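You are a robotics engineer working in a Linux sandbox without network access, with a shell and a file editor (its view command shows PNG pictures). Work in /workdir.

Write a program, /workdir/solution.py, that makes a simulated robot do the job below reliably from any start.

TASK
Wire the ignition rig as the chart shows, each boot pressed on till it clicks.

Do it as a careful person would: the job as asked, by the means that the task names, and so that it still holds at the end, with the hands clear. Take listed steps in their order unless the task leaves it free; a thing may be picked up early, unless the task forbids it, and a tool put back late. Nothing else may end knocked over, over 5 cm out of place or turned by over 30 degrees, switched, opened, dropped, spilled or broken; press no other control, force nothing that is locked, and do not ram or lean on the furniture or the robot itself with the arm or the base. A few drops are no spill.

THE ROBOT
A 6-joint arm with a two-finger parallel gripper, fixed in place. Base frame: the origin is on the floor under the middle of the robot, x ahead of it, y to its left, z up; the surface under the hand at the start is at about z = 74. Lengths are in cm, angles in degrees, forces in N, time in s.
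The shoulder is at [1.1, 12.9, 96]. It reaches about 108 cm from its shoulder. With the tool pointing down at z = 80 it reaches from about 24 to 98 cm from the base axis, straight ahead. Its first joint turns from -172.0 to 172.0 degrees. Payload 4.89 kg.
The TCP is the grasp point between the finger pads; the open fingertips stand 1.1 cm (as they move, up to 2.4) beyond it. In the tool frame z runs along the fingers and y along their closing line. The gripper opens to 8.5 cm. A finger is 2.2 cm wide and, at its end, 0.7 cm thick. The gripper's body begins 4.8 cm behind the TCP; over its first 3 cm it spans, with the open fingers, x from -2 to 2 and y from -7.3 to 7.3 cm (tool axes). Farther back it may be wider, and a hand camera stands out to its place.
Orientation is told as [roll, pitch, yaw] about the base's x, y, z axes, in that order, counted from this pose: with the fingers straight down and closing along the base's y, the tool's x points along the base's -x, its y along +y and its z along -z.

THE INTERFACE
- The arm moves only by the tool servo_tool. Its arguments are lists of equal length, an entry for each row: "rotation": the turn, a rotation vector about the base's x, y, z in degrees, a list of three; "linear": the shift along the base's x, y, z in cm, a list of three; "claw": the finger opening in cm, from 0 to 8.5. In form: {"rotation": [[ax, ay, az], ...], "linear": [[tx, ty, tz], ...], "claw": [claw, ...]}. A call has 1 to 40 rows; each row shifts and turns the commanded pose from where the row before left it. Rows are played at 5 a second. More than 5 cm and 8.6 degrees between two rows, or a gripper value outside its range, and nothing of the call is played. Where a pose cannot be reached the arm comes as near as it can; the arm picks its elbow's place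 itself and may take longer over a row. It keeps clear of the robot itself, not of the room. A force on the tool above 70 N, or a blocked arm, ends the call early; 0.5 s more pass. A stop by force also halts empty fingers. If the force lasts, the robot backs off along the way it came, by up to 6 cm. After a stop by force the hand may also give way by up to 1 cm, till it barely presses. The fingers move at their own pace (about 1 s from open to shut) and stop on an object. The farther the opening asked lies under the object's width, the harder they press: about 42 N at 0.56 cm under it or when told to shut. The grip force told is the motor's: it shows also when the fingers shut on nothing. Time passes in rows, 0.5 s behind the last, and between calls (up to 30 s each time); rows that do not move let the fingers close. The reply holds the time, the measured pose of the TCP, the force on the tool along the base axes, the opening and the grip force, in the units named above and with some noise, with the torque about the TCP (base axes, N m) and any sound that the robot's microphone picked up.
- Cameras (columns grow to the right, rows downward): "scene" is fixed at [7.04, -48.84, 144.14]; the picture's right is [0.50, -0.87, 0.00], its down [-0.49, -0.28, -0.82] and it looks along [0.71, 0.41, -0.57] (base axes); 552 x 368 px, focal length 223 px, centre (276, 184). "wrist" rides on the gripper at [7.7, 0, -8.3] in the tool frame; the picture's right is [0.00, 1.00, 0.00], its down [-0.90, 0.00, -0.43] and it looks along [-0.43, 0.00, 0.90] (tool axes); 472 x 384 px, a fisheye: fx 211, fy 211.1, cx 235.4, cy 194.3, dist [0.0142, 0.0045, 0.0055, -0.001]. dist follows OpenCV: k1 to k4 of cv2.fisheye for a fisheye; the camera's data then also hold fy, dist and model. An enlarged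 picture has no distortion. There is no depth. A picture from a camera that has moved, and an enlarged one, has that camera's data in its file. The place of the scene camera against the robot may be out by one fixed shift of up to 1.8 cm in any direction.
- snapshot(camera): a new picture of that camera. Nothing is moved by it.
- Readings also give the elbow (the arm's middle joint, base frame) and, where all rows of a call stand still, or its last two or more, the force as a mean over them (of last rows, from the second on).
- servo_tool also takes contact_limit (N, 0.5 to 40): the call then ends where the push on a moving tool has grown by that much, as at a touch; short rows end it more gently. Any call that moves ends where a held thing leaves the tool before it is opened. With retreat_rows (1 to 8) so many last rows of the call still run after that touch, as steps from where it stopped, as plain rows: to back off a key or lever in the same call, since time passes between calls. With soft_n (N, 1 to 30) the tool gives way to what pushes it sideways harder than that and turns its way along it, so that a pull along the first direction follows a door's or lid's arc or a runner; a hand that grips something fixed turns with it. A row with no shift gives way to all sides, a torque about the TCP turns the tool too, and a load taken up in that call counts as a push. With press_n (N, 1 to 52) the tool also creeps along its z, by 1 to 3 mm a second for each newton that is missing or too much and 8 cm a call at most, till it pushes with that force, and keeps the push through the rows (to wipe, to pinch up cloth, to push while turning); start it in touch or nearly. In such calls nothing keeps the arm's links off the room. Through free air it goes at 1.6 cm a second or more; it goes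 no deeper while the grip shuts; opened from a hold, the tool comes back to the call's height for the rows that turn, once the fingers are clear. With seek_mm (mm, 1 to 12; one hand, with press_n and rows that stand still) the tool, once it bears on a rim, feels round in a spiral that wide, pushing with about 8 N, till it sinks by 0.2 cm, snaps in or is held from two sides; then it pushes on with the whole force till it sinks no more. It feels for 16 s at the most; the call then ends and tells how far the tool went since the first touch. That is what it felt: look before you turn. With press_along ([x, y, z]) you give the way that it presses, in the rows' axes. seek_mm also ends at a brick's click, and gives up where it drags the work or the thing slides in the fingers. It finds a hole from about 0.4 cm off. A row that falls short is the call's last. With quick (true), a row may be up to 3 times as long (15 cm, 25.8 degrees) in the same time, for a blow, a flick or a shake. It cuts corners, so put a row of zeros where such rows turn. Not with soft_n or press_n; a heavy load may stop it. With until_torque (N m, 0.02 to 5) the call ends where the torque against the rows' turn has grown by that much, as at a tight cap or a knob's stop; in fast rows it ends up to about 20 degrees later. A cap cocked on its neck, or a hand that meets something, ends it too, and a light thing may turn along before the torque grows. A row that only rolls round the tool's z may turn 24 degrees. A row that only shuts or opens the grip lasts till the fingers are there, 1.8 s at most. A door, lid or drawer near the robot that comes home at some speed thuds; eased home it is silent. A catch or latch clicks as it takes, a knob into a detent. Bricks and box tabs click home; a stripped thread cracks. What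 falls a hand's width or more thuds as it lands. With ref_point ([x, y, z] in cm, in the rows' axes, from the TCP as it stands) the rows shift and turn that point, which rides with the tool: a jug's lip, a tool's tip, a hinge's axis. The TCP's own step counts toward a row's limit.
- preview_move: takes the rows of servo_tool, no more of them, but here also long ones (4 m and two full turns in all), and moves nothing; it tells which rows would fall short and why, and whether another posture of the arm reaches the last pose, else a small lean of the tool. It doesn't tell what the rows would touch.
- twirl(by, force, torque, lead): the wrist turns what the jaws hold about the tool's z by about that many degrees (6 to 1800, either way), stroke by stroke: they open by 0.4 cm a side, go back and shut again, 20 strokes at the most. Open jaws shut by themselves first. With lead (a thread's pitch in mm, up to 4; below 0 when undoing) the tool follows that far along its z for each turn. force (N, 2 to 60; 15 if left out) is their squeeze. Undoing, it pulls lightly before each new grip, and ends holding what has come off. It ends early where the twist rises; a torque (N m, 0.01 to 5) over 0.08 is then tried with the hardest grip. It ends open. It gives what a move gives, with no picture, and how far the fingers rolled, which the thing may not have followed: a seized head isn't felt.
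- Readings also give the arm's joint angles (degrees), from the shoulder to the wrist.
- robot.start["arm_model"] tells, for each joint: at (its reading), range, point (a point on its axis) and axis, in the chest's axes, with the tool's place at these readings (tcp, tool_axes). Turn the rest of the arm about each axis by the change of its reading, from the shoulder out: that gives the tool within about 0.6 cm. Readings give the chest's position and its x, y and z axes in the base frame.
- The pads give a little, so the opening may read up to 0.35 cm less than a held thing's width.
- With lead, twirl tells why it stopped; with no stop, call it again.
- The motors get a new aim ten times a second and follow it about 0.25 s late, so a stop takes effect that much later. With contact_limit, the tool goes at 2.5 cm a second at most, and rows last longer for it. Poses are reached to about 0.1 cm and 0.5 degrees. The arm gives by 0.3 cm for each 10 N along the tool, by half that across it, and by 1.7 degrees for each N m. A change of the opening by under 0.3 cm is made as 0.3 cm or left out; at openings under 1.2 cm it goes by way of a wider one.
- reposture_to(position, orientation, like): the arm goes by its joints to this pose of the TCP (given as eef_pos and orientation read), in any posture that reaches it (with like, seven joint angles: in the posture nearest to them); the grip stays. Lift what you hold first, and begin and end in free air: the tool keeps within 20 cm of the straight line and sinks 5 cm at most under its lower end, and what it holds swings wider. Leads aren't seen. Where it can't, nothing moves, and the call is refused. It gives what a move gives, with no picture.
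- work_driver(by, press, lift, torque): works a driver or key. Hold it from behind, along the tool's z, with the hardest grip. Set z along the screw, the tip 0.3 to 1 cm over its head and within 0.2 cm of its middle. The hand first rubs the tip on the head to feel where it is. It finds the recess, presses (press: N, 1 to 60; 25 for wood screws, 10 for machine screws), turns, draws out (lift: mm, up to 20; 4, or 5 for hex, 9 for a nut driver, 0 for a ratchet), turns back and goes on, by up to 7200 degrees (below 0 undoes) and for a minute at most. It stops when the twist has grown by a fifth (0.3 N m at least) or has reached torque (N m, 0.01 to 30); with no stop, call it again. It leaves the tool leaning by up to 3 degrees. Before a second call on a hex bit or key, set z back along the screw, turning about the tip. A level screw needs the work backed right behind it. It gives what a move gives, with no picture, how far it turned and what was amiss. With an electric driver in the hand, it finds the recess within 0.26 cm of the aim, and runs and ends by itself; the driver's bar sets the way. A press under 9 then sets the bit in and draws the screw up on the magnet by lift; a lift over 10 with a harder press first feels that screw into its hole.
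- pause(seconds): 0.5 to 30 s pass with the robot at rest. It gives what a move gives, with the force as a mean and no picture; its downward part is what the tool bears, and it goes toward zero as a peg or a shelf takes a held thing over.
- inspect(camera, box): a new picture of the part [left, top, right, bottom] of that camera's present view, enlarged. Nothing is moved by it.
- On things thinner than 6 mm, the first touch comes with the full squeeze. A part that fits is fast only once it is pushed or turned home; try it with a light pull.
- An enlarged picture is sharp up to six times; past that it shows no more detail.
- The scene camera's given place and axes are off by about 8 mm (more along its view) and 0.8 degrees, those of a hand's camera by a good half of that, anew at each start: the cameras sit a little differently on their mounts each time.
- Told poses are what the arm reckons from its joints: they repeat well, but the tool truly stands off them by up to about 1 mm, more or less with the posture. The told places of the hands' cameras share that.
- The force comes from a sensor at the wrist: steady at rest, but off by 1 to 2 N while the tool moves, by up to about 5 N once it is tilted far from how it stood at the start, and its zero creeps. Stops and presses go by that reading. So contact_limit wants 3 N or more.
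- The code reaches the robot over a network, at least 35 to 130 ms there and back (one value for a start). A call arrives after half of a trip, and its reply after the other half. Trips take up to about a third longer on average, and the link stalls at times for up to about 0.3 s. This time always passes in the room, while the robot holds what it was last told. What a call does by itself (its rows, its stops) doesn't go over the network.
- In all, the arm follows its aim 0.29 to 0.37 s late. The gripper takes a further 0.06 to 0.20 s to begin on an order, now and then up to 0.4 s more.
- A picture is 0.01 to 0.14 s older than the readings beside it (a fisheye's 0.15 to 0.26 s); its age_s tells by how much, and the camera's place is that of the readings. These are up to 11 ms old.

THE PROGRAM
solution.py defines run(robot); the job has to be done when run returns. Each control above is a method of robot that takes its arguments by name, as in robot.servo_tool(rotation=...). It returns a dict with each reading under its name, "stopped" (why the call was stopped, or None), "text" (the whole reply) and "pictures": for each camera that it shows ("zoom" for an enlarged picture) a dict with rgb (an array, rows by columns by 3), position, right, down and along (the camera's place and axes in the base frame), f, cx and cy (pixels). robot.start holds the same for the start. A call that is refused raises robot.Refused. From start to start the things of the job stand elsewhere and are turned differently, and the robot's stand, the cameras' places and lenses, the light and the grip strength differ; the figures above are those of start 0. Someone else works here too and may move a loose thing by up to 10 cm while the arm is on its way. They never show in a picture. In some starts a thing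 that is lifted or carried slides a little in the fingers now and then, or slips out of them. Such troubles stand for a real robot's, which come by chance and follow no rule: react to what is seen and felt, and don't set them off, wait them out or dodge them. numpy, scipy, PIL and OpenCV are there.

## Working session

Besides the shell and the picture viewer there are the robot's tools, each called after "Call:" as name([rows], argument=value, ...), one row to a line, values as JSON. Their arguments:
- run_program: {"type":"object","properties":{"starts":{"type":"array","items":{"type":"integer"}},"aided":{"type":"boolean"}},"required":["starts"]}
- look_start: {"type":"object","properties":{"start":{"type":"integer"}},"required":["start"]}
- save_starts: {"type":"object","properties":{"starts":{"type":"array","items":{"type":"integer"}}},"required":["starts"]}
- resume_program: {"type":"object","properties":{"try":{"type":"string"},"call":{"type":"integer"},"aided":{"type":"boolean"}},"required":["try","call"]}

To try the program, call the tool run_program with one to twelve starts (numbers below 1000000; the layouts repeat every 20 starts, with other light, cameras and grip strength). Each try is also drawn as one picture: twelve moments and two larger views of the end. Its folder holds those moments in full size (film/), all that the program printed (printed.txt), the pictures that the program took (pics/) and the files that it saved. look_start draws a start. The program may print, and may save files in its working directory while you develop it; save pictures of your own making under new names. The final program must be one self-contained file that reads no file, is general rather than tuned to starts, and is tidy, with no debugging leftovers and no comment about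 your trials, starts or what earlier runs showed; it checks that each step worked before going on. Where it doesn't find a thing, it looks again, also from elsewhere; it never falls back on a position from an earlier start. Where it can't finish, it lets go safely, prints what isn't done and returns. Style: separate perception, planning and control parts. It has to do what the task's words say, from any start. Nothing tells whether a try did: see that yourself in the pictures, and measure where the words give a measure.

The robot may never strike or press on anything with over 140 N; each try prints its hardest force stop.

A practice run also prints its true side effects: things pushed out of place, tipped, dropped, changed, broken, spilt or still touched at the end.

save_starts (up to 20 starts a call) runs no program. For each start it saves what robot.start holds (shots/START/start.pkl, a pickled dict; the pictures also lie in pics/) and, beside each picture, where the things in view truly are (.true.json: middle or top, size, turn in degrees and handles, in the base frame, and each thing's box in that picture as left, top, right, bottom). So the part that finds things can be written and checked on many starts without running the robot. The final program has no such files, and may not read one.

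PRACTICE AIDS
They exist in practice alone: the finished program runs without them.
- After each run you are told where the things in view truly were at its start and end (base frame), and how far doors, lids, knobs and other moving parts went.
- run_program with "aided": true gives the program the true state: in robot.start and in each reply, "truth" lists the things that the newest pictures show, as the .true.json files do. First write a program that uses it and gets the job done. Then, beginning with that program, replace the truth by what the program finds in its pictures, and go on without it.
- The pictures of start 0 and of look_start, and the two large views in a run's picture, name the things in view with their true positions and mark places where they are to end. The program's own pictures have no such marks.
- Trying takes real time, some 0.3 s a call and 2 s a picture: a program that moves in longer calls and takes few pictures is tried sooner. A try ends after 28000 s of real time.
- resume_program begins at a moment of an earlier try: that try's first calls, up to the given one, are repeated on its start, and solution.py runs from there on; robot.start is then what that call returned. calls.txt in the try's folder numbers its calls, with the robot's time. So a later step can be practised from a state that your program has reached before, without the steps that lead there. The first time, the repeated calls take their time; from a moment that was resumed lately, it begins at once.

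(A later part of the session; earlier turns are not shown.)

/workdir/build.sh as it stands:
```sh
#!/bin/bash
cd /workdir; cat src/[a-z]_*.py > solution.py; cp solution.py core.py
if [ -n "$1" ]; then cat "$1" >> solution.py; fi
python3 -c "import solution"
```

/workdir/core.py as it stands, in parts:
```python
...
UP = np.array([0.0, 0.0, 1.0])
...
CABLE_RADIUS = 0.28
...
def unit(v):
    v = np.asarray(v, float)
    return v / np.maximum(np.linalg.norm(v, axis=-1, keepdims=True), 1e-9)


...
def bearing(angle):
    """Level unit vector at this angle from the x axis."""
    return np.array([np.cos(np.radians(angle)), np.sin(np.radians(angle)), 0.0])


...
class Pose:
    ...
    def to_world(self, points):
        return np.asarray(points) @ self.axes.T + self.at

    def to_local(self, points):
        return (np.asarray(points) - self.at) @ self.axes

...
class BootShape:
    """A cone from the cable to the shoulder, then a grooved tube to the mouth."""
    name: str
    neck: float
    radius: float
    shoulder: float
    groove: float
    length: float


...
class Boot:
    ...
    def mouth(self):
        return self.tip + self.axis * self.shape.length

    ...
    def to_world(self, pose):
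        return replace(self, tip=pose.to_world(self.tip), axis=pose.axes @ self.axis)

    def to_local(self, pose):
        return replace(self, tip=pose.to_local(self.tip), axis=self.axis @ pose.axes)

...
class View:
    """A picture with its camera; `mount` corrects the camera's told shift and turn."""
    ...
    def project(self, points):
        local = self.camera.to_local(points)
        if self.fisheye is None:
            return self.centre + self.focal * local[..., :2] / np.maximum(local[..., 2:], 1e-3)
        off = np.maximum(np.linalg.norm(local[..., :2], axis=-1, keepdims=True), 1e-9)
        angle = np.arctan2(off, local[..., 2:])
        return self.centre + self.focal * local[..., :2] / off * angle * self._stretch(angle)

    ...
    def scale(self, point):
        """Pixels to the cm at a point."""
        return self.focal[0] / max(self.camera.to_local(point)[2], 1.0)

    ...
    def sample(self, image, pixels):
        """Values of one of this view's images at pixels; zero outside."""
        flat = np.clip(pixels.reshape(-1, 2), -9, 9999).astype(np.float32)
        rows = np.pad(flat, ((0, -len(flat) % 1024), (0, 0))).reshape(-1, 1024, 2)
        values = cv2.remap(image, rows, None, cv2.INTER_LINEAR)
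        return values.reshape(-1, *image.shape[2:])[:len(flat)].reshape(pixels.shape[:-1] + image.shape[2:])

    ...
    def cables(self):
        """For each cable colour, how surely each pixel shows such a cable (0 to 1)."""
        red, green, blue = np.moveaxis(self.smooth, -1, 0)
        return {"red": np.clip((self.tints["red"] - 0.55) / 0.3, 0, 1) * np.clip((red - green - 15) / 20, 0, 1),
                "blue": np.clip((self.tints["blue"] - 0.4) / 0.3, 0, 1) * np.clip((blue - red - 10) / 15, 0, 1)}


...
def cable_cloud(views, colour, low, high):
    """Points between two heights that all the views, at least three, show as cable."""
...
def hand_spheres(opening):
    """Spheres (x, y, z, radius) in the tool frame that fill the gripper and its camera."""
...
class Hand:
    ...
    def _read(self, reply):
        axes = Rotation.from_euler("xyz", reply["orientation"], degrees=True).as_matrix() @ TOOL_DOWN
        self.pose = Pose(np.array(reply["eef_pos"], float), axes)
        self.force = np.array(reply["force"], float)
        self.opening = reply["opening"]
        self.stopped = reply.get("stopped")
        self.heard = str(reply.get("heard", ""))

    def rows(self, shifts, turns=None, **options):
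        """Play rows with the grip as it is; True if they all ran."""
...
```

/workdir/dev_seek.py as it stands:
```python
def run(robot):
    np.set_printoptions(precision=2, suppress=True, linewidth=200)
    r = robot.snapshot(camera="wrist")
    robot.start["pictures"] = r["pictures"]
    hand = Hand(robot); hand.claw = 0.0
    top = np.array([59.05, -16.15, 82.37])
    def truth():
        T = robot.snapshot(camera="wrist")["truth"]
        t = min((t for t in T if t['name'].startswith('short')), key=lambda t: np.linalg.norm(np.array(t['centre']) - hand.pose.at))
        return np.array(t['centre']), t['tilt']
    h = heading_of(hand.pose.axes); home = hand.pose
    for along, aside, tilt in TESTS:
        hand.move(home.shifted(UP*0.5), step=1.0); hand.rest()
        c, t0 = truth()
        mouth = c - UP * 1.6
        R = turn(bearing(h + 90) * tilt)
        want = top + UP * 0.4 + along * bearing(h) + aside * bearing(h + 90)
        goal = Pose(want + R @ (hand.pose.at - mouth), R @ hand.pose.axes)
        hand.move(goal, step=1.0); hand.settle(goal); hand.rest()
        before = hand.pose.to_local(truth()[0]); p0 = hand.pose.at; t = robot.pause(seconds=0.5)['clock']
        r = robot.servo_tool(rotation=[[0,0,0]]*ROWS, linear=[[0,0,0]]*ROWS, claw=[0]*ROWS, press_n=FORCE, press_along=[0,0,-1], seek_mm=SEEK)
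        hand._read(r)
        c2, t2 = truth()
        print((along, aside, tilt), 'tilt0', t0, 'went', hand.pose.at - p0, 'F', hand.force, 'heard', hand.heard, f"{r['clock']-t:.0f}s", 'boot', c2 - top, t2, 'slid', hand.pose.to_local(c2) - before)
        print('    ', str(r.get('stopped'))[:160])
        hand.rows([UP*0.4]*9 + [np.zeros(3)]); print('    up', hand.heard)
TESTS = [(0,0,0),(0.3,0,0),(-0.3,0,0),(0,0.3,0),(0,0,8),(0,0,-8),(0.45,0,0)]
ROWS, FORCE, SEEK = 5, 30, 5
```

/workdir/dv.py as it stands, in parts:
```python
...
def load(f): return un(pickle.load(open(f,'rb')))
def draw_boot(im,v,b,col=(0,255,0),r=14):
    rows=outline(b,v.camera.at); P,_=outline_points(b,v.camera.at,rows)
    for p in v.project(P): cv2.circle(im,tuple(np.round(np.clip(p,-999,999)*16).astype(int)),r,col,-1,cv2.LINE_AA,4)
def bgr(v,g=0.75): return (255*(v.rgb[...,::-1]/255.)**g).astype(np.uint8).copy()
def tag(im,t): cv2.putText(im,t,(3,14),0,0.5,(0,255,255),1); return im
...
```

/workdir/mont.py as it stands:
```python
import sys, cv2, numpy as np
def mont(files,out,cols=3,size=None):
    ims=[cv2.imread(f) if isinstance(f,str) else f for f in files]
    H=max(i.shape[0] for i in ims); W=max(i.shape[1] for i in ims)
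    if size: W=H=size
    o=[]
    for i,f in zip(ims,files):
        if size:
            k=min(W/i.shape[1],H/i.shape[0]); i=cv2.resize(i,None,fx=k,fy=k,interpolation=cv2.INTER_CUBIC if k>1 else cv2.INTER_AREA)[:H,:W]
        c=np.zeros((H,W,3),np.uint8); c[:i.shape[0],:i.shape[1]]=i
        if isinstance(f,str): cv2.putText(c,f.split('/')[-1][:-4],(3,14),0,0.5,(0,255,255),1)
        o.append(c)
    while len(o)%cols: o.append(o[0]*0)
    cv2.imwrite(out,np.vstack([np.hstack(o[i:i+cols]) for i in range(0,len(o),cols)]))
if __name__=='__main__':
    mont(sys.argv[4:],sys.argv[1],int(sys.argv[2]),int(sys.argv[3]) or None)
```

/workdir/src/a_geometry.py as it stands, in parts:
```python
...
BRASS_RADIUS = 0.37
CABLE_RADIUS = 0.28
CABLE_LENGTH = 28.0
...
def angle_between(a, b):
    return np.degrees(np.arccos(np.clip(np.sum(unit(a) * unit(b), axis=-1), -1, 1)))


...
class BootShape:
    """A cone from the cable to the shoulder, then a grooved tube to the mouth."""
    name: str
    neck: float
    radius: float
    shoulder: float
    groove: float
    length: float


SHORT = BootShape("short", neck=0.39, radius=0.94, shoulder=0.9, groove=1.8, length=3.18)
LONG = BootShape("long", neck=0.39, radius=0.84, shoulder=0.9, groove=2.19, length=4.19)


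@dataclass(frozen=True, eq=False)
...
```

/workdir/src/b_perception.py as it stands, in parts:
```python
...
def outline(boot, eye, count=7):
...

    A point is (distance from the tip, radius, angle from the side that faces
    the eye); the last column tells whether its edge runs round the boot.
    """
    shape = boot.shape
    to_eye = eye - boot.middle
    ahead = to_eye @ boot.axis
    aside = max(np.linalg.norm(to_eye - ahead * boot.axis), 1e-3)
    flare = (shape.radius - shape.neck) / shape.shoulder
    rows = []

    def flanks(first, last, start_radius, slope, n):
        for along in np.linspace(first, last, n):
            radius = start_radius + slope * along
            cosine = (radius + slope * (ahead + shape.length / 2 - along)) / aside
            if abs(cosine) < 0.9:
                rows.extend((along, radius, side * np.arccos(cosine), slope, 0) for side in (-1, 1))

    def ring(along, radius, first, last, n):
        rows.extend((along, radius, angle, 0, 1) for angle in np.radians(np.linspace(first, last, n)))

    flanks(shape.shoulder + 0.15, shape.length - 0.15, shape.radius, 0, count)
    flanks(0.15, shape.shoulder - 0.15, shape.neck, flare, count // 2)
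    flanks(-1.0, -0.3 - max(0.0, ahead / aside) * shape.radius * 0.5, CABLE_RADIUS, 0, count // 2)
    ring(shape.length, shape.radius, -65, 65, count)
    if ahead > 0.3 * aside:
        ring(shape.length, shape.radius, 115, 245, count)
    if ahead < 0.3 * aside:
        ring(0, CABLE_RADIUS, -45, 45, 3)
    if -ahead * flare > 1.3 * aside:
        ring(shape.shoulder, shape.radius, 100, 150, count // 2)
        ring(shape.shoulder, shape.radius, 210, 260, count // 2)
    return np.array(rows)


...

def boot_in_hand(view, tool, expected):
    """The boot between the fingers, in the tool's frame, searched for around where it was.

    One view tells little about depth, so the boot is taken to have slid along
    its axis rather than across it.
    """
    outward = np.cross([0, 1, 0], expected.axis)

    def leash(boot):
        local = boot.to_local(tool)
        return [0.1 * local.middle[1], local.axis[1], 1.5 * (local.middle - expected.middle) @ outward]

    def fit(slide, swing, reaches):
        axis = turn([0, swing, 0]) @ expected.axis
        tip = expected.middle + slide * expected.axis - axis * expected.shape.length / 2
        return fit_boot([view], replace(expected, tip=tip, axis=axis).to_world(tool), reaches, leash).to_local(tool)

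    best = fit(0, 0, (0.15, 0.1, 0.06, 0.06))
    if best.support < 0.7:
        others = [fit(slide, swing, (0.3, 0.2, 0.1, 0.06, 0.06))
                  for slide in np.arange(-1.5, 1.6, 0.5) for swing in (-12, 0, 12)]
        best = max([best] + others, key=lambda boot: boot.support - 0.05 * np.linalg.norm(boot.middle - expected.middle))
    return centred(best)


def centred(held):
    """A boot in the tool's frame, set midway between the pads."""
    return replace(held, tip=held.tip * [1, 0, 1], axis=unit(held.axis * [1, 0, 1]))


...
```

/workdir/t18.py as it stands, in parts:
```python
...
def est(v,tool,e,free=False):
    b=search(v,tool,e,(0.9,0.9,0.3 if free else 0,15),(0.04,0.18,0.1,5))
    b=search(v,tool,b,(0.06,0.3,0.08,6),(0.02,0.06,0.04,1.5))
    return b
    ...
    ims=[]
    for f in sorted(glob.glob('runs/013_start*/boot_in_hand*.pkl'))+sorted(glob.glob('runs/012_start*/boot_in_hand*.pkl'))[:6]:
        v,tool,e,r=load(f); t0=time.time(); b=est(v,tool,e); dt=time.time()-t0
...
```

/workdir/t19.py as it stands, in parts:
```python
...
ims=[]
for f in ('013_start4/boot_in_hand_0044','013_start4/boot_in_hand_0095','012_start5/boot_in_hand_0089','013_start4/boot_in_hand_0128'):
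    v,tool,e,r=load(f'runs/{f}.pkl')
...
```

Call:
resume_program(try="runs/013_start5", call=92, aided=true)

```text
start 5: the program ran to its end; ended at 266 s after 79 calls; force stops 0; side effects: ig lead a is still touched; picture: runs/014_start5/film.png
truly, at the start (base frame, cm): blue coil lead middle [42.2, 11.5, 74.4]; short tower boot middle [37.3, 3.8, 74.9], turned -98.0 degrees; short tower boot middle [41.5, 2.4, 74.9], turned -127.0 degrees; red plug lead middle [63.0, 20.5, 74.4]; short tower boot middle [58.0, 12.6, 74.9], turned -104.0 degrees; long plug boot middle [62.3, 11.6, 74.8], turned -110.0 degrees; red plug lead middle [79.6, 12.1, 74.4]; short tower boot middle [73.2, 5.2, 74.9], turned -114.0 degrees; long plug boot middle [77.3, 3.5, 74.8], turned -120.0 degrees; red plug lead middle [46.8, -48.4, 74.4]; short tower boot middle [43.5, -39.8, 74.9], turned -78.0 degrees; long plug boot middle [47.9, -39.6, 74.8], turned -31.0 degrees; red plug lead middle [60.8, -48.0, 74.4]; short tower boot middle [60.7, -38.7, 74.9], turned -98.0 degrees; long plug boot middle [64.9, -40.1, 74.8], turned -52.0 degrees
truly, at the end (base frame, cm): blue coil lead middle [42.2, 11.5, 74.4]; short tower boot middle [37.3, 3.8, 74.9], turned -98.0 degrees; short tower boot middle [41.5, 2.4, 74.9], turned -127.0 degrees; red plug lead middle [65.0, -9.2, 93.1]; short tower boot middle [59.3, -16.0, 86.8], turned 42.0 degrees; long plug boot middle [68.6, -3.6, 83.4], turned -40.0 degrees; red plug lead middle [79.6, 12.1, 74.4]; short tower boot middle [73.2, 5.2, 74.9], turned -114.0 degrees; long plug boot middle [77.3, 3.5, 74.8], turned -120.0 degrees; long plug boot middle [64.9, -40.1, 74.8], turned -52.0 degrees
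(0, 0, 0) tilt0 0 went [-0.1  -0.1  -1.89] F [ 2.2 -1.4  2.9] heard snap 5s boot [0.05 0.05 0.23] 0 slid [-0.05  0.    0.02]
     stopped in row 5: it sank and bears again, or is held from two sides; the commanded pose is now the measured one
    up pop
(0.3, 0, 0) tilt0 3 went [-0.24 -0.26 -1.88] F [-1.1 -0.7  3. ] heard snap 6s boot [0.05 0.05 0.23] 2 slid [ 0.05 -0.01 -0.01]
     stopped in row 5: it sank and bears again, or is held from two sides; the commanded pose is now the measured one
    up pop
(-0.3, 0, 0) tilt0 6 went [ 0.15  0.12 -1.85] F [-0.7 -0.6  2.9] heard snap 7s boot [0.05 0.05 0.23] 1 slid [-0.04 -0.05 -0.  ]
     stopped in row 5: it sank and bears again, or is held from two sides; the commanded pose is now the measured one
    up pop
(0, 0.3, 0) tilt0 6 went [ 0.06 -0.23 -1.85] F [ 2.4 -2.8  1.3] heard snap 5s boot [0.05 0.05 0.23] 1 slid [-0.07  0.04  0.01]
     stopped in row 5: it sank and bears again, or is held from two sides; the commanded pose is now the measured one
    up pop
(0, 0, 8) tilt0 6 went [-0.06 -0.06 -1.22] F [ 1.9 -1.   1.8] heard  6s boot [0.15 0.15 0.83] 9 slid [ 0.03  0.03 -0.05]
     stopped in row 5: it sank and bears again, or is held from two sides; the commanded pose is now the measured one
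    up 
(0, 0, -8) tilt0 6 went [ 0.01  0.01 -1.84] F [ 3.4 -2.9  1.7] heard snap 5s boot [-0.05 -0.05  0.33] 4 slid [-0.03  0.01 -0.05]
     stopped in row 5: it sank and bears again, or is held from two sides; the commanded pose is now the measured one
    up pop
(0.45, 0, 0) tilt0 11 went [-0.28 -0.13 -1.26] F [ 1.3 -1.5  2.3] heard  4s boot [0.25 0.15 0.83] 11 slid [-0.04 -0.04  0.  ]
     stopped in row 5: it sank and bears again, or is held from two sides; the commanded pose is now the measured one
    up
```

```bash
cd /workdir && python3 - <<'E'
s=open('dev_seek.py').read()
s=s.replace("""        hand.rows([UP*0.4]*9""","""        if 'snap' not in hand.heard:
            for sweep in (8, -16):
                n = abs(sweep) // 2
                r = robot.servo_tool(rotation=[list(bearing(h + 90) * sweep / n)]*n + [[0,0,0]]*2, linear=[[0,0,0]]*(n+2), claw=[0]*(n+2), press_n=FORCE, press_along=[0,0,-1], ref_point=list(top - UP*0.3 - hand.pose.at))
                hand._read(r); c2, t2 = truth()
                print('    rock', sweep, 'went', hand.pose.at - p0, 'F', hand.force, 'heard', hand.heard, 'boot', c2 - top, t2, 'slid', hand.pose.to_local(c2) - before, str(r.get('stopped'))[:60])
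                if 'snap' in hand.heard: break
        hand.rows([UP*0.4]*9""")
s=s.replace("print('    ', str(r.get('stopped'))[:160])","pass")
s=s.replace("TESTS = [(0,0,0),(0.3,0,0),(-0.3,0,0),(0,0.3,0),(0,0,8),(0,0,-8),(0.45,0,0)]","TESTS = [(0,0,13),(0,0,-13),(0.2,0,10),(0,0,-10),(-0.55,0,0)]").replace("5, 30, 5","5, 35, 5")
open('dev_seek.py','w').write(s)
E
./build.sh dev_seek.py
```

```text
(no output)
```

Call:
resume_program(try="runs/013_start5", call=92, aided=true)

```text
start 5: the program ran to its end; ended at 276 s after 77 calls; force stops 0; side effects: ig lead a is still touched; picture: runs/015_start5/film.png
truly, at the start (base frame, cm): blue coil lead middle [42.2, 11.5, 74.4]; short tower boot middle [37.3, 3.8, 74.9], turned -98.0 degrees; short tower boot middle [41.5, 2.4, 74.9], turned -127.0 degrees; red plug lead middle [63.0, 20.5, 74.4]; short tower boot middle [58.0, 12.6, 74.9], turned -104.0 degrees; long plug boot middle [62.3, 11.6, 74.8], turned -110.0 degrees; red plug lead middle [79.6, 12.1, 74.4]; short tower boot middle [73.2, 5.2, 74.9], turned -114.0 degrees; long plug boot middle [77.3, 3.5, 74.8], turned -120.0 degrees; red plug lead middle [46.8, -48.4, 74.4]; short tower boot middle [43.5, -39.8, 74.9], turned -78.0 degrees; long plug boot middle [47.9, -39.6, 74.8], turned -31.0 degrees; red plug lead middle [60.8, -48.0, 74.4]; short tower boot middle [60.7, -38.7, 74.9], turned -98.0 degrees; long plug boot middle [64.9, -40.1, 74.8], turned -52.0 degrees
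truly, at the end (base frame, cm): blue coil lead middle [42.2, 11.5, 74.4]; short tower boot middle [37.3, 3.8, 74.9], turned -98.0 degrees; short tower boot middle [41.5, 2.4, 74.9], turned -127.0 degrees; red plug lead middle [65.5, -9.4, 92.0]; short tower boot middle [58.3, -16.8, 85.7], turned 43.0 degrees; long plug boot middle [68.7, -3.6, 83.4], turned -40.0 degrees; red plug lead middle [79.6, 12.1, 74.4]; short tower boot middle [73.2, 5.2, 74.9], turned -114.0 degrees; long plug boot middle [77.3, 3.5, 74.8], turned -120.0 degrees
(0, 0, 13) tilt0 0 went [-0.14 -0.17 -1.13] F [ 1.3 -1.2  2. ] heard  9s boot [0.25 0.15 0.83] 12 slid [0.03 0.02 0.01]
    rock 8 went [ 0.06 -0.05 -1.12] F [-9.5  2.3 34.9] heard  boot [0.25 0.15 0.83] 12 slid [ 0.01  0.04 -0.08] None
    rock -16 went [-0.51 -0.45 -2.02] F [-5.8  4.3 33.7] heard snap boot [0.05 0.05 0.23] 0 slid [-0.05  0.04 -0.1 ] None
    up pop
(0, 0, -13) tilt0 1 went [-0.09 -0.11 -1.4 ] F [ 3.4 -1.6  3.4] heard  8s boot [-0.25 -0.25  0.93] 15 slid [-0.01 -0.04 -0.09]
    rock 8 went [ 0.13  0.04 -1.44] F [-1.1  4.7 32.6] heard  boot [-0.15 -0.05  0.73] 8 slid [-0.05  0.07 -0.07] None
    rock -16 went [-0.05 -0.09 -2.1 ] F [ 4.2  6.1 33.3] heard  boot [-0.15 -0.15  0.63] 8 slid [-0.13 -0.03 -0.15] None
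    up 
(0.2, 0, 10) tilt0 22 went [ 0.22  0.13 -1.14] F [ 0.8 -0.3  1.8] heard  6s boot [0.65 0.55 0.93] 32 slid [-0.02  0.06 -0.02]
    rock 8 went [ 0.55  0.41 -1.16] F [-2.4  4.6 34.8] heard  boot [0.85 0.65 0.83] 40 slid [-0.02  0.01 -0.07] None
    rock -16 went [ 0.14  0.09 -1.55] F [ 2.8  8.8 34.6] heard  boot [0.75 0.65 0.83] 37 slid [-0.1   0.06 -0.11] None
    up 
(0, 0, -10) tilt0 36 went [-0.52 -0.7  -1.16] F [ 1.5 -2.1  1.7] heard  8s boot [-0.75 -0.85  0.93] 27 slid [-0.01 -0.02 -0.02]
    rock 8 went [-0.31 -0.69 -1.09] F [-7.4  0.6 34.5] heard  boot [-0.65 -0.85  0.83] 32 slid [-0.01  0.04 -0.02] None
    rock -16 went [-0.5  -0.86 -1.63] F [ 1.7  2.6 32.3] heard  boot [-0.65 -0.95  0.83] 30 slid [-0.12 -0.02 -0.08] None
    up 
(-0.55, 0, 0) tilt0 50 went [-0.33 -0.32 -1.31] F [ 1.2 -1.4  2.4] heard  11s boot [-0.65 -0.55  0.83] 45 slid [-0.   -0.    0.03]
    rock 8 went [-0.19 -0.29 -1.18] F [-6.8  2.8 37.1] heard  boot [-0.65 -0.65  0.83] 50 slid [ 0.05 -0.01 -0.05] None
    rock -16 went [-0.36 -0.52 -1.67] F [ 1.8  3.5 32.7] heard  boot [-0.65 -0.75  0.83] 40 slid [-0.03 -0.01 -0.09] None
    up
```

```bash
cd /workdir && cat > t18_new.py <<'E'
def likeness(view, shape, colour, tips, axes, parts=False):
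    """For each boot pose, how well the view shows the boot's edges there (0 to 1)."""
    tips, axes = tips[:, None], axes[:, None]
    side = unit(np.cross(axes, view.camera.at - tips))
    front = np.cross(side, axes)
    blur = 1.5 / view.scale(tips.mean(axis=(0, 1)))
    ahead, aside = (np.sum((view.camera.at - tips) * way, axis=-1, keepdims=True) for way in (axes, front))

    def seen(image, along, radius, angle):
        along, radius = np.reshape(along, (-1, 1)), np.reshape(radius, (-1, 1))
        return view.sample(image, view.project(
            tips + along * axes + radius * (front * np.cos(angle) + side * np.sin(angle))))

    def strength(contrast, pieces, usual):
        size = np.linalg.norm(contrast.reshape(len(tips), pieces, -1, 3).mean(axis=2), axis=-1)
        return np.mean(size / (size + usual), axis=1)

    def ring(along, radius, weights, pieces, usual):
        angle = np.radians(np.linspace(-60, 60, 4 * pieces))[:, None]
        return strength(sum(weight * seen(view.tones, along + step * blur, radius, angle)
                            for step, weight in weights), pieces, usual)

    def flanks(first, last, start_radius, slope, usual):
        along = np.tile(np.linspace(first, last, 4), 2)[:, None]
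        radius = start_radius + slope * along
        angle = np.repeat([-1, 1], 4)[:, None] * np.arccos(np.clip((radius + slope * (ahead - along)) / aside, -1, 1))
        return strength(seen(view.tones, along, radius + blur, angle) - seen(view.tones, along, radius - blur, angle), 2, usual)

    edge, line = ((-1, -1), (1, 1)), ((-2, -1), (0, 2), (2, -1))
    behind, before = (seen(view.cables[colour], along, CABLE_RADIUS, np.radians([[-30], [0], [30]])).mean(axis=1)
                      for along in (-0.15, 0.15))
    out = [ring(shape.length+P['mouth'], shape.radius - 0.03, edge, 3, 12), ring(shape.groove+P['groove'+shape.name], shape.radius, line, 2, 8),
           ring(shape.shoulder+P['shoulder'], shape.radius, edge, 2, 8), ring(0, CABLE_RADIUS, edge, 1, 25), behind - before,
           flanks(0.1, 0.65, shape.neck+P['neck'], (shape.radius - shape.neck) / shape.shoulder, 12),
           flanks(shape.length - 0.9, shape.length - 0.15, shape.radius+P['r'], 0, 12), flanks(-0.6, -0.25, CABLE_RADIUS+P['cable'], 0, 25)]
    return np.array(out) if parts else np.mean(out, axis=0)
P=dict(mouth=0,grooveshort=0,groovelong=0,shoulder=0,neck=0,r=0,cable=0)
E
sed -i 's/(0.9,0.9,0.3 if free else 0,15),(0.04,0.18,0.1,5)/(0.9,0.9,0.3 if free else 0,15),(0.03,0.15,0.1,3)/; s/(0.06,0.3,0.08,6),(0.02,0.06,0.04,1.5))/(0.04,0.2,0.12,4),(0.02,0.1,0.03,2)); b=search(v,tool,b,(0.04,0.3,0.01,5),(0.01,0.05,0.01,1))/' t18.py; python3 t18.py
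```

```text
013_start4 0044 long 0.67 mid [-0.36  0.01  1.9 ] d [ 0.04  0.   -0.17] slant 45.0/42.0 err [ 0.05  0.04 -0.24] tilt 92/90 0.2
013_start4 0047 long 0.57 mid [-0.32  0.07  1.76] d [ 0.09  0.07 -0.31] slant 41.8/41.8 err [ 0.07  0.   -0.42] tilt 89/90 0.2
013_start4 0051 long 0.57 mid [-0.38 -0.03  2.04] d [ 0.03 -0.03 -0.04] slant 45.8/41.8 err [-0.06 -0.01  0.05] tilt 4/1 0.2
013_start4 0089 short 0.09 mid [-0.01  0.09  0.99] d [ 0.3   0.04 -0.86] slant 34.7/27.7 err [ 1.09 -0.08 -1.2 ] tilt 4/12 0.2
013_start4 0092 short 0.08 mid [-0.56 -0.    1.04] d [-0.25 -0.   -0.81] slant 31.7/27.7 err [ 0.6  -0.06 -1.18] tilt 6/12 0.2
013_start4 0095 short 0.54 mid [-0.74  0.08  1.87] d [-0.44  0.08  0.02] slant 34.7/27.7 err [ 0.41  0.02 -0.41] tilt 7/2 0.2
013_start4 0128 short 0.44 mid [-0.86  0.07  2.3 ] d [-0.56  0.07  0.44] slant 39.7/27.7 err [0.55 0.01 0.06] tilt 12/75 0.2
013_start4 0146 short 0.37 mid [-0.66  0.03  1.68] d [-0.35  0.03 -0.17] slant 14.7/27.7 err [ 0.69 -0.03 -0.55] tilt 13/75 0.2
013_start4 0166 short 0.44 mid [-0.94  0.06  2.36] d [-0.64  0.06  0.51] slant 41.7/27.7 err [0.4  0.05 0.1 ] tilt 14/75 0.2
013_start4 0186 short 0.45 mid [-1.    0.09  2.38] d [-0.69  0.09  0.53] slant 39.7/27.7 err [0.39 0.02 0.12] tilt 12/75 0.2
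013_start5 0044 long 0.63 mid [-0.56 -0.07  1.91] d [ 0.04 -0.05  0.1 ] slant 27.9/24.9 err [-0.01  0.06  0.2 ] tilt 92/90 0.2
013_start5 0047 long 0.55 mid [-0.58  0.    1.93] d [0.03 0.   0.09] slant 27.9/24.9 err [ 0.01 -0.02  0.25] tilt 92/90 0.2
013_start5 0051 long 0.54 mid [-0.58  0.07  1.86] d [0.03 0.07 0.03] slant 27.9/24.9 err [-0.07  0.04  0.19] tilt 3/1 0.2
013_start5 0086 short 0.57 mid [-0.14  0.06  2.1 ] d [0.08 0.04 0.13] slant 36.0/35.0 err [ 0.08 -0.16  0.1 ] tilt 12/12 0.2
013_start5 0089 short 0.57 mid [-0.13 -0.11  2.05] d [ 0.09 -0.11  0.07] slant 38.0/35.0 err [ 0.13 -0.05  0.09] tilt 13/11 0.2
013_start5 0092 short 0.53 mid [-0.04 -0.04  2.12] d [ 0.18 -0.04  0.14] slant 38.0/35.0 err [0.05 0.01 0.19] tilt 3/0 0.2
012_start5 0046 long 0.64 mid [-0.52 -0.02  1.87] d [ 0.06 -0.06  0.05] slant 27.9/24.9  0.2
012_start5 0049 long 0.56 mid [-0.58  0.    2.  ] d [0.01 0.   0.13] slant 28.9/24.9  0.2
012_start5 0053 long 0.45 mid [-0.38  0.11  1.65] d [ 0.17  0.11 -0.31] slant 25.8/24.8  0.2
012_start5 0089 short 0.61 mid [-0.4   0.11  2.22] d [-0.07  0.11  0.33] slant 35.1/28.1  0.2
012_start5 0092 short 0.63 mid [-0.53 -0.07  2.22] d [-0.26 -0.07  0.37] slant 33.7/27.7  0.2
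012_start5 0095 short 0.49 mid [-0.59 -0.06  2.23] d [-0.25 -0.06  0.5 ] slant 24.6/17.6  0.2
```

```bash
cd /workdir && cat > t20.py <<'E'
from dv import *
import t18
from t18 import likeness,P
fs=[f for f in sorted(glob.glob('runs/013_start*/boot_in_hand*.pkl')) if not any(k in f for k in ('4/boot_in_hand_0089','4/boot_in_hand_0092','4/boot_in_hand_01'))]
for f in fs:
    v,tool,e,r=load(f)
    T=min((t for t in pickle.load(open(f.replace('boot_in_hand','truth'),'rb')) if 'boot' in t['name']),key=lambda t:np.linalg.norm(t['centre']-tool.to_world(e.middle)))
    mid=tool.to_local(T['centre']); b=replace(e,tip=mid-e.axis*e.shape.length/2)
    w=b.to_world(tool)
    # lateral and slide by cable + cone
    g=np.array(list(product(np.arange(-.4,.4,.01),np.arange(-.2,.2,.01))))
    tips=w.tip+g[:,:1]*w.axis+g[:,1:]*tool.axes[:,1]
    s=likeness(v,e.shape,'red',tips,np.tile(w.axis,(len(g),1)),True); k=(s[3]+s[4]+s[7]+s[5]).argmax(); tip=tips[k]
    d=np.arange(-.2,.2,.005); s=likeness(v,e.shape,'red',tip+d[:,None]*w.axis,np.tile(w.axis,(len(d),1)),True)
    out=f'{f[5:15]} {f[-8:-4]} {e.shape.name:5} shift {g[k]} | '+' '.join(f'{n} {d[s[i].argmax()]:+.2f}({s[i].max():.2f})' for i,n in enumerate(('mouth','groove','shoulder','entry')))
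    for i,n in ((5,'neck'),(6,'r'),(7,'cable')):
        vals=[]; dd=np.arange(-.08,.08,.004)
        for x in dd:
            P[n]=x; vals.append(likeness(v,e.shape,'red',tip[None],w.axis[None],True)[i,0])
        P[n]=0; out+=f' {n} {dd[np.argmax(vals)]:+.3f}({max(vals):.2f})'
    print(out)
E
python3 t20.py
```

```text
013_start4 0044 long  shift [-0.15  0.03] | mouth +0.06(0.78) groove +0.06(0.87) shoulder -0.04(0.75) entry +0.01(0.41) neck +0.004(0.59) r +0.016(0.75) cable +0.008(0.46)
013_start4 0047 long  shift [-0.25 -0.06] | mouth +0.10(0.73) groove +0.09(0.85) shoulder +0.00(0.70) entry +0.05(0.38) neck -0.080(0.22) r +0.076(0.43) cable +0.008(0.42)
013_start4 0051 long  shift [ 0.   -0.04] | mouth -0.02(0.85) groove -0.00(0.47) shoulder -0.06(0.80) entry -0.00(0.41) neck -0.004(0.69) r -0.040(0.53) cable +0.000(0.61)
013_start4 0095 short shift [-0.08  0.01] | mouth +0.01(0.56) groove +0.02(0.55) shoulder -0.03(0.85) entry +0.01(0.68) neck +0.020(0.72) r -0.068(0.39) cable +0.008(0.50)
013_start5 0044 long  shift [0.17 0.05] | mouth -0.01(0.71) groove -0.02(0.78) shoulder -0.10(0.70) entry +0.00(0.47) neck +0.016(0.57) r +0.004(0.76) cable +0.008(0.49)
013_start5 0047 long  shift [ 0.22 -0.03] | mouth -0.02(0.71) groove -0.02(0.77) shoulder -0.10(0.67) entry -0.00(0.44) neck -0.080(0.33) r +0.004(0.50) cable +0.008(0.41)
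013_start5 0051 long  shift [0.07 0.03] | mouth +0.01(0.76) groove +0.02(0.47) shoulder -0.05(0.65) entry +0.00(0.29) neck -0.012(0.81) r -0.060(0.37) cable +0.000(0.71)
013_start5 0086 short shift [ 0.13 -0.13] | mouth +0.02(0.63) groove +0.00(0.56) shoulder -0.03(0.79) entry +0.00(0.66) neck -0.004(0.69) r -0.012(0.52) cable -0.004(0.78)
013_start5 0089 short shift [ 0.14 -0.04] | mouth +0.03(0.61) groove -0.01(0.40) shoulder -0.03(0.69) entry +0.01(0.68) neck +0.000(0.67) r -0.052(0.51) cable +0.000(0.77)
013_start5 0092 short shift [0.15 0.01] | mouth +0.01(0.49) groove -0.01(0.28) shoulder -0.06(0.56) entry -0.00(0.66) neck +0.000(0.65) r -0.052(0.54) cable +0.000(0.55)
```

```bash
cd /workdir && python3 - <<'E'
s=open('src/b_perception.py').read()
a=s.index('def boot_in_hand'); b=s.index('def centred')
new='''def likeness(view, boot, tips, axes):
    """For each place and axis, how well the view shows such a boot's rings, cone and cable there (0 to 1).

    The tube's flanks are left out, as they cannot be told from the fingers beside them.
    """
    shape, tips, axes = boot.shape, tips[:, None], axes[:, None]
    side = unit(np.cross(axes, view.camera.at - tips))
    front = np.cross(side, axes)
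    ahead, aside = (np.sum((view.camera.at - tips) * way, axis=-1, keepdims=True) for way in (axes, front))
    blur = 1.5 / view.scale(tips.mean(axis=(0, 1)))

    def seen(image, along, radius, angle):
        outward = front * np.cos(angle) + side * np.sin(angle)
        return view.sample(image, view.project(tips + along * axes + radius * outward))

    def strength(contrast, pieces, usual):
        size = np.linalg.norm(contrast.reshape(len(tips), pieces, -1, 3).mean(axis=2), axis=-1)
        return np.mean(size / (size + usual), axis=1)

    def ring(along, radius, profile, pieces, usual):
        angle = np.radians(np.linspace(-60, 60, 4 * pieces))[:, None]
        return strength(sum(weight * seen(view.tones, along + step * blur, radius, angle)
                            for step, weight in profile), pieces, usual)

    def flanks(first, last, start_radius, slope, usual):
        along = np.tile(np.linspace(first, last, 4), 2)[:, None]
        radius = start_radius + slope * along
        angle = np.repeat([-1, 1], 4)[:, None] * np.arccos(np.clip((radius + slope * (ahead - along)) / aside, -1, 1))
        outer, inner = (seen(view.tones, along, radius + step * blur, angle) for step in (1, -1))
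        return strength(outer - inner, 2, usual)

    edge, line = ((-1, -1), (1, 1)), ((-2, -1), (0, 2), (2, -1))
    behind, before = (seen(view.cables[boot.colour], along, CABLE_RADIUS, np.radians([[-30], [0], [30]])).mean(axis=1)
                      for along in (-0.15, 0.15))
    return np.mean([ring(shape.length, shape.radius - CHAMFER, edge, 3, 12), ring(shape.groove, shape.radius, line, 2, 8),
                    ring(shape.shoulder - CHAMFER, shape.radius, edge, 2, 8), ring(0, CABLE_RADIUS, edge, 1, 25),
                    flanks(0.1, 0.65, shape.neck, shape.flare, 12), flanks(-0.6, -0.25, CABLE_RADIUS, 0, 25),
                    behind - before], axis=0)


def boot_in_hand(view, tool, expected):
    """The boot between the fingers, in the tool's frame, searched for around where it was.

    One view tells little about depth and slant, so changes of these have to earn their place.
    """
    sight = unit((expected.middle - tool.to_local(view.camera.at)) * [1, 0, 1])
    ways = np.array([np.cross([0, 1, 0], sight), sight, [0, 1, 0]])
    best = np.zeros(4)
    for spans, steps in (((1.2, 1.05, 0, 15), (0.03, 0.15, 1, 3)), ((0.04, 0.2, 0.15, 4), (0.02, 0.1, 0.03, 2)),
                         ((0.04, 0.3, 0.01, 5), (0.01, 0.05, 0.01, 1))):
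        changes = best + np.array(list(product(*(np.arange(-span, span + step / 2, step)
                                                 for span, step in zip(spans, steps)))))
        slants = np.radians(slant_of(expected) + changes[:, 3])
        axes = np.column_stack([np.sin(slants), 0 * slants, np.cos(slants)])
        tips = expected.middle + changes[:, :3] @ ways - axes * expected.shape.length / 2
        merit = likeness(view, expected, tool.to_world(tips), axes @ tool.axes.T)
        doubt = np.log1p((changes / [0.6, 0.25, 1.0, 4.0]) ** 2).sum(axis=1)
        n = np.argmax(merit - 0.025 * doubt)
        best = changes[n]
    return centred(replace(expected, tip=tips[n], axis=axes[n], support=merit[n]))


def slant_of(held):
    """The angle between the fingers and a boot that is given in the tool's frame."""
    return np.degrees(np.arctan2(held.axis[0], held.axis[2]))


'''
s=s[:a]+new+s[b:]
s=s.replace("    flare = (shape.radius - shape.neck) / shape.shoulder\n","").replace("shape.neck, flare, count","shape.neck, shape.flare, count").replace("-ahead * flare","-ahead * shape.flare")
open('src/b_perception.py','w').write(s)
s=open('src/a_geometry.py').read()
s=s.replace("""    length: float

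""","""    length: float

    @property
    def flare(self):
        return (self.radius - self.neck) / self.shoulder

""",1).replace("CABLE_RADIUS = 0.28","CHAMFER = 0.04\nCABLE_RADIUS = 0.28")
open('src/a_geometry.py','w').write(s)
E
./build.sh; cat > ih.py <<'E'
# in-hand fits against the truth:  python3 ih.py pkl...
from dv import *
ims=[]
for f in sys.argv[1:]:
    v,tool,e,r=load(f); b=boot_in_hand(v,tool,centred(e)); w=b.to_world(tool)
    try:
        T=min((t for t in pickle.load(open(f.replace('boot_in_hand','truth'),'rb')) if 'boot' in t['name']),key=lambda t:np.linalg.norm(t['centre']-w.middle))
        d=tool.axes.T@(w.middle-T['centre'])
        tr=f"err across {d@np.cross([0,1,0],b.axis):+.2f} y {d[1]:+.2f} along {d@b.axis:+.2f} tilt {angle_between(w.axis,-UP):.0f}/{T['tilt']}"
    except FileNotFoundError: tr=''
    n=f.split('/')[1].replace('_start','/')+' '+f[-8:-4]
    print(n,e.shape.name[0],f'{b.support:.2f} d',(b.middle-e.middle)[::2],f'slant {slant_of(b):.0f}/{slant_of(e):.0f}',tr)
    im=bgr(v); draw_boot(im,v,w,r=22); ims.append(tag(im,n))
mont(ims,'v/a.png',6,270)
E
python3 ih.py runs/013_start*/boot_in_hand*.pkl runs/012_start5/boot_in_hand_00*.pkl
```

```text
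013/4 0044 l 0.67 d [-0.   -0.13] slant 43/42 err across +0.15 y +0.03 along -0.15 tilt 90/90
013/4 0047 l 0.60 d [-0.   -0.13] slant 44/42 err across +0.15 y -0.07 along -0.19 tilt 91/90
013/4 0051 l 0.62 d [ 0.06 -0.08] slant 42/42 err across -0.03 y +0.02 along -0.01 tilt 0/1
013/4 0089 s 0.08 d [-0.08 -0.07] slant 29/28 err across +0.82 y -0.17 along -0.01 tilt 9/12
013/4 0092 s 0.08 d [0.08 0.14] slant 29/28 err across +0.93 y -0.05 along +0.24 tilt 9/12
013/4 0095 s 0.55 d [-0.37 -0.05] slant 33/28 err across +0.66 y -0.05 along -0.14 tilt 5/2
013/4 0128 s 0.38 d [-0.13 -0.05] slant 32/28 err across +1.06 y -0.07 along +0.15 tilt 4/75
013/4 0146 s 0.39 d [-0.11 -0.09] slant 31/28 err across +1.04 y -0.06 along +0.07 tilt 3/75
013/4 0166 s 0.44 d [-0.7   0.39] slant 28/28 err across +0.31 y -0.01 along +0.14 tilt 0/75
013/4 0186 s 0.40 d [-0.38  0.14] slant 31/28 err across +0.74 y -0.06 along +0.12 tilt 3/75
013/5 0044 l 0.64 d [ 0.14 -0.01] slant 26/25 err across +0.04 y +0.12 along +0.12 tilt 90/90
013/5 0047 l 0.56 d [ 0.13 -0.02] slant 26/25 err across +0.04 y -0.02 along +0.17 tilt 90/90
013/5 0051 l 0.58 d [ 0.13 -0.08] slant 26/25 err across -0.00 y -0.03 along +0.09 tilt 1/1
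013/5 0086 s 0.66 d [0.15 0.05] slant 35/35 err across +0.11 y -0.21 along +0.11 tilt 12/12
013/5 0089 s 0.58 d [0.12 0.03] slant 35/35 err across +0.10 y +0.06 along +0.13 tilt 12/11
013/5 0092 s 0.57 d [0.2 0.1] slant 36/35 err across -0.02 y +0.05 along +0.16 tilt 1/0
012/5 0046 l 0.65 d [ 0.13 -0.02] slant 26/25 
012/5 0049 l 0.57 d [ 0.13 -0.02] slant 26/25 
012/5 0053 l 0.55 d [ 0.13 -0.22] slant 26/25 
012/5 0089 s 0.53 d [-0.03  0.04] slant 25/28 
012/5 0092 s 0.67 d [-0.41  0.44] slant 27/28 
012/5 0095 s 0.47 d [-0.07  0.26] slant 21/18 
```

```bash
cd /workdir && python3 - <<'E'
s=open('src/b_perception.py').read()
a=s.index('def boot_in_hand'); b=s.index('def slant_of')
new='''def boot_in_hand(view, tool, expected):
    """The boot between the fingers, in the tool's frame, searched for around where it was.

    First the cable's entry is found in the picture, then its depth and the
    boot's slant.  One view tells little about these two, so a change of them
    has to earn its place.
    """
    eye, best = tool.to_local(view.camera.at), expected
    entry, whole = slice(0, 3), slice(None)
    for marks, spans, steps in ((entry, (1.4, 0.2, 0, 0), (0.02, 0.02, 1, 1)),
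                                (whole, (0.08, 0, 1.3, 30), (0.02, 1, 0.065, 1.5)),
                                (whole, (0.02, 0.03, 0.12, 2), (0.01, 0.01, 0.03, 0.5))):
        changes = np.array(list(product(*(np.arange(-span, span + step / 2, step) for span, step in zip(spans, steps)))))
        sight = unit(best.tip - eye)
        tips = best.tip + changes[:, :3] @ [np.cross([0, 1, 0], sight), [0, 1, 0], sight]
        slants = slant_of(best) + changes[:, 3]
        axes = np.column_stack([np.sin(np.radians(slants)), 0 * slants, np.cos(np.radians(slants))])
        merit = likeness(view, expected, tool.to_world(tips), axes @ tool.axes.T)[marks].mean(axis=0)
        doubt = np.log1p(((tips - expected.tip) @ sight / 0.3) ** 2) + np.log1p(((slants - slant_of(expected)) / 4) ** 2)
        n = np.argmax(merit - 0.02 * doubt)
        best = replace(expected, tip=tips[n], axis=axes[n], support=merit[n])
    return centred(best)


'''
s=s[:a]+new+s[b:]
a=s.index('    return np.mean([ring(shape.length'); b=s.index('def boot_in_hand')
s=s[:a]+'''    return np.array([behind - before, ring(0, CABLE_RADIUS, edge, 1, 25), flanks(-0.6, -0.25, CABLE_RADIUS, 0, 25),
                     flanks(0.1, 0.65, shape.neck, shape.flare, 12), ring(shape.shoulder - CHAMFER, shape.radius, edge, 2, 8),
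                     ring(shape.groove, shape.radius, line, 2, 8), ring(shape.length, shape.radius - CHAMFER, edge, 3, 12)])


'''+s[b:]
s=s.replace('''    """For each place and axis, how well the view shows such a boot's rings, cone and cable there (0 to 1).

    The tube's flanks are left out, as they cannot be told from the fingers beside them.''','''    """How well (0 to 1) the view shows each mark of a boot, for each place and axis.

    The marks are the cable's colour, entry and flanks, the cone's flanks, the shoulder, the groove and
    the mouth.  The tube's flanks are left out, as they cannot be told from the fingers beside them.''')
open('src/b_perception.py','w').write(s)
E
./build.sh; python3 ih.py runs/013_start*/boot_in_hand*.pkl runs/012_start5/boot_in_hand_0*.pkl
```

```text
013/4 0044 l 0.67 d [ 0.   -0.14] slant 43/42 err across +0.15 y +0.03 along -0.14 tilt 91/90
013/4 0047 l 0.60 d [-0.01 -0.14] slant 43/42 err across +0.15 y -0.07 along -0.20 tilt 91/90
013/4 0051 l 0.63 d [ 0.06 -0.07] slant 42/42 err across -0.04 y +0.02 along -0.00 tilt 0/1
013/4 0089 s 0.09 d [-0.6  -1.06] slant 28/28 err across +0.83 y -0.17 along -1.13 tilt 10/12
013/4 0092 s 0.16 d [-0.85 -1.1 ] slant 31/28 err across +0.75 y -0.05 along -1.27 tilt 7/12
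013/4 0095 s 0.63 d [-0.81  0.27] slant 26/28 err across +0.10 y -0.05 along -0.12 tilt 2/2
013/4 0128 s 0.39 d [-0.36  0.07] slant 27/28 err across +0.81 y -0.07 along +0.06 tilt 1/75
013/4 0146 s 0.41 d [-0.36  0.06] slant 27/28 err across +0.75 y -0.06 along +0.02 tilt 1/75
013/4 0166 s 0.45 d [-0.71  0.39] slant 27/28 err across +0.30 y -0.01 along +0.14 tilt 1/75
013/4 0186 s 0.37 d [-0.19 -0.11] slant 27/28 err across +1.03 y -0.06 along -0.07 tilt 1/75
013/5 0044 l 0.64 d [0.13 0.  ] slant 26/25 err across +0.03 y +0.12 along +0.13 tilt 90/90
013/5 0047 l 0.57 d [ 0.16 -0.06] slant 25/25 err across +0.08 y -0.02 along +0.15 tilt 89/90
013/5 0051 l 0.58 d [ 0.12 -0.06] slant 26/25 err across -0.03 y -0.03 along +0.10 tilt 1/1
013/5 0086 s 0.66 d [0.13 0.08] slant 35/35 err across +0.07 y -0.21 along +0.12 tilt 12/12
013/5 0089 s 0.58 d [ 0.14 -0.  ] slant 35/35 err across +0.13 y +0.06 along +0.11 tilt 12/11
013/5 0092 s 0.58 d [0.22 0.08] slant 36/35 err across +0.00 y +0.05 along +0.16 tilt 2/0
012/5 0046 l 0.65 d [ 0.14 -0.03] slant 26/25 
012/5 0049 l 0.57 d [ 0.17 -0.09] slant 25/25 
012/5 0053 l 0.59 d [ 0.09 -0.17] slant 26/25 
012/5 0089 s 0.69 d [-0.32  0.49] slant 28/28 
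012/5 0092 s 0.67 d [-0.43  0.47] slant 27/28 
012/5 0095 s 0.48 d [-0.11  0.3 ] slant 20/18 
012/5 0111 s 0.68 d [-0.36  0.54] slant 36/18 
012/5 0131 s 0.41 d [-0.2   0.09] slant 22/21 
012/5 0153 s 0.35 d [-0.38 -0.44] slant 9/9 
012/5 0180 s 0.26 d [ 1.77 -0.29] slant 23/15 
```

```bash
cd /workdir && cat > t21.py <<'E'
from dv import *
for run,a,b in (('012_start5',80,89),('013_start4',80,89),('013_start5',77,86)):
    vs,c,r,rig,bs=load(f'runs/{run}/find_boots_{a:04d}.pkl'); v,tool,e,_=load(f'runs/{run}/boot_in_hand_{b:04d}.pkl')
    cl=cable_cloud(vs,'red',rig.table-.3,rig.table+27); cl=cl[np.linalg.norm((cl-c)[:,:2],axis=1)<9]
    S=hand_spheres(3.3); L=tool.to_local(cl)
    d=np.linalg.norm(L[:,None]-S[:,:3],axis=-1)-S[:,3]-CABLE_RADIUS
    k=d.min(axis=1).argsort()[:60:10]
    print(run,len(cl),'zrange',cl[:,2].min().round(1),cl[:,2].max().round(1))
    for i in k: print('   ',L[i],round(d[i].min(),2),S[d[i].argmin()])
E
python3 t21.py
```

```text
012_start5 148 zrange 82.3 96.8
    [-1.21 -0.05  0.27] 1.39 [-0.72 -2.03  0.51  0.38]
    [-2.84  0.44 -3.55] 1.52 [-1.2   2.45 -3.29  0.8 ]
    [-4.59  0.66 -7.7 ] 1.59 [  0.    0.  -11.3   4. ]
    [-2.06  0.19 -1.52] 1.64 [-0.5   2.65 -1.69  1.  ]
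    [-5.72  0.62 -9.51] 1.74 [  0.    0.  -11.3   4. ]
    [-5.87  0.67 -9.57] 1.88 [  0.    0.  -11.3   4. ]
013_start4 146 zrange 81.8 96.7
    [-1.2   0.05  0.42] 1.38 [-0.72  2.03  0.51  0.38]
    [-1.42  0.04 -0.17] 1.45 [-0.72  2.03 -0.29  0.38]
    [-2.43  0.32 -2.51] 1.5 [-1.2   2.45 -3.29  0.8 ]
    [-3.49  0.64 -5.19] 1.55 [-1.2   1.93 -5.2   0.8 ]
    [-1.94  0.13 -1.19] 1.6 [-0.72  2.03 -1.09  0.38]
    [-4.08  0.58 -6.92] 1.73 [  0.    0.  -11.3   4. ]
013_start5 160 zrange 81.8 96.5
    [-2.82  4.74 -1.78] 1.3 [-0.5   4.05 -2.69  1.  ]
    [-1.65 -0.   -0.1 ] 1.58 [-0.72 -2.03 -0.29  0.38]
    [-3.   -0.17 -2.73] 1.88 [-1.2  -2.45 -3.29  0.8 ]
    [-3.66  4.97 -3.18] 2.05 [-0.5   4.05 -2.69  1.  ]
    [-4.14 -0.4  -4.86] 2.25 [-1.2  -1.93 -5.2   0.8 ]
    [-4.58 -0.54 -5.43] 2.58 [-1.2  -1.93 -5.2   0.8 ]
```

```bash
cd /workdir && cat > dev_peek.py <<'E'

def run(robot):
    s = robot.snapshot(camera="scene")["pictures"]["scene"]
    v = View(s, np.zeros(6)); p = v.project(np.array(robot.start["eef_pos"]) + [-3, 0, 8])
    robot.inspect(camera="scene", box=[int(p[0]-45), int(p[1]-45), int(p[0]+45), int(p[1]+45)])
    robot.snapshot(camera="wrist")
    print(robot.pause(seconds=1)['force'])
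E
./build.sh dev_peek.py
```

```text
(no output)
```

Call:
resume_program(try="runs/013_start4", call=88)

```text
start 4: the program ran to its end; ended at 158 s after 4 calls; force stops 0; side effects: ig lead is still touched; picture: runs/016_start4/film.png
truly, at the start (base frame, cm): blue coil lead middle [60.3, 12.9, 74.4]; short tower boot middle [59.8, 3.8, 74.9], turned -69.0 degrees; short tower boot middle [64.1, 4.6, 74.9], turned -98.0 degrees; red plug lead middle [80.4, 17.9, 74.4]; short tower boot middle [74.3, 10.8, 74.9], turned -112.0 degrees; long plug boot middle [78.4, 9.2, 74.8], turned -118.0 degrees; red plug lead middle [97.0, 15.3, 74.4]; short tower boot middle [90.3, 8.8, 74.9], turned -117.0 degrees; long plug boot middle [94.3, 6.8, 74.8], turned -123.0 degrees; red plug lead middle [60.3, -45.4, 74.4]; short tower boot middle [56.7, -36.9, 74.9], turned -76.0 degrees; long plug boot middle [61.1, -36.6, 74.8], turned -29.0 degrees; red plug lead middle [90.2, -48.3, 74.4]; short tower boot middle [87.9, -39.3, 74.9], turned -84.0 degrees; long plug boot middle [92.3, -39.7, 74.8], turned -38.0 degrees
truly, at the end (base frame, cm): red plug lead middle [80.3, -3.8, 90.3]; long plug boot middle [83.7, -3.5, 83.3], turned -71.0 degrees; red plug lead middle [97.0, 15.3, 74.4]; long plug boot middle [94.3, 6.8, 74.8], turned -123.0 degrees; red plug lead middle [60.3, -45.4, 74.4]; short tower boot middle [56.7, -36.9, 74.9], turned -76.0 degrees; long plug boot middle [61.1, -36.6, 74.8], turned -29.0 degrees; red plug lead middle [90.2, -48.3, 74.4]; short tower boot middle [87.9, -39.3, 74.9], turned -84.0 degrees; long plug boot middle [92.3, -39.7, 74.8], turned -38.0 degrees
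[-1.5, 1.7, -3.7]
```

```bash
cd /workdir && ls runs/016_start4/pics && python3 mont.py v/a.png 2 700 $(ls runs/016_start4/pics/*zoom.png | tail -1) $(ls runs/016_start4/pics/*wrist.png | tail -1)
```

```text
115_scene.json
115_scene.png
116_zoom.json
116_zoom.png
117_wrist.json
117_wrist.png
```

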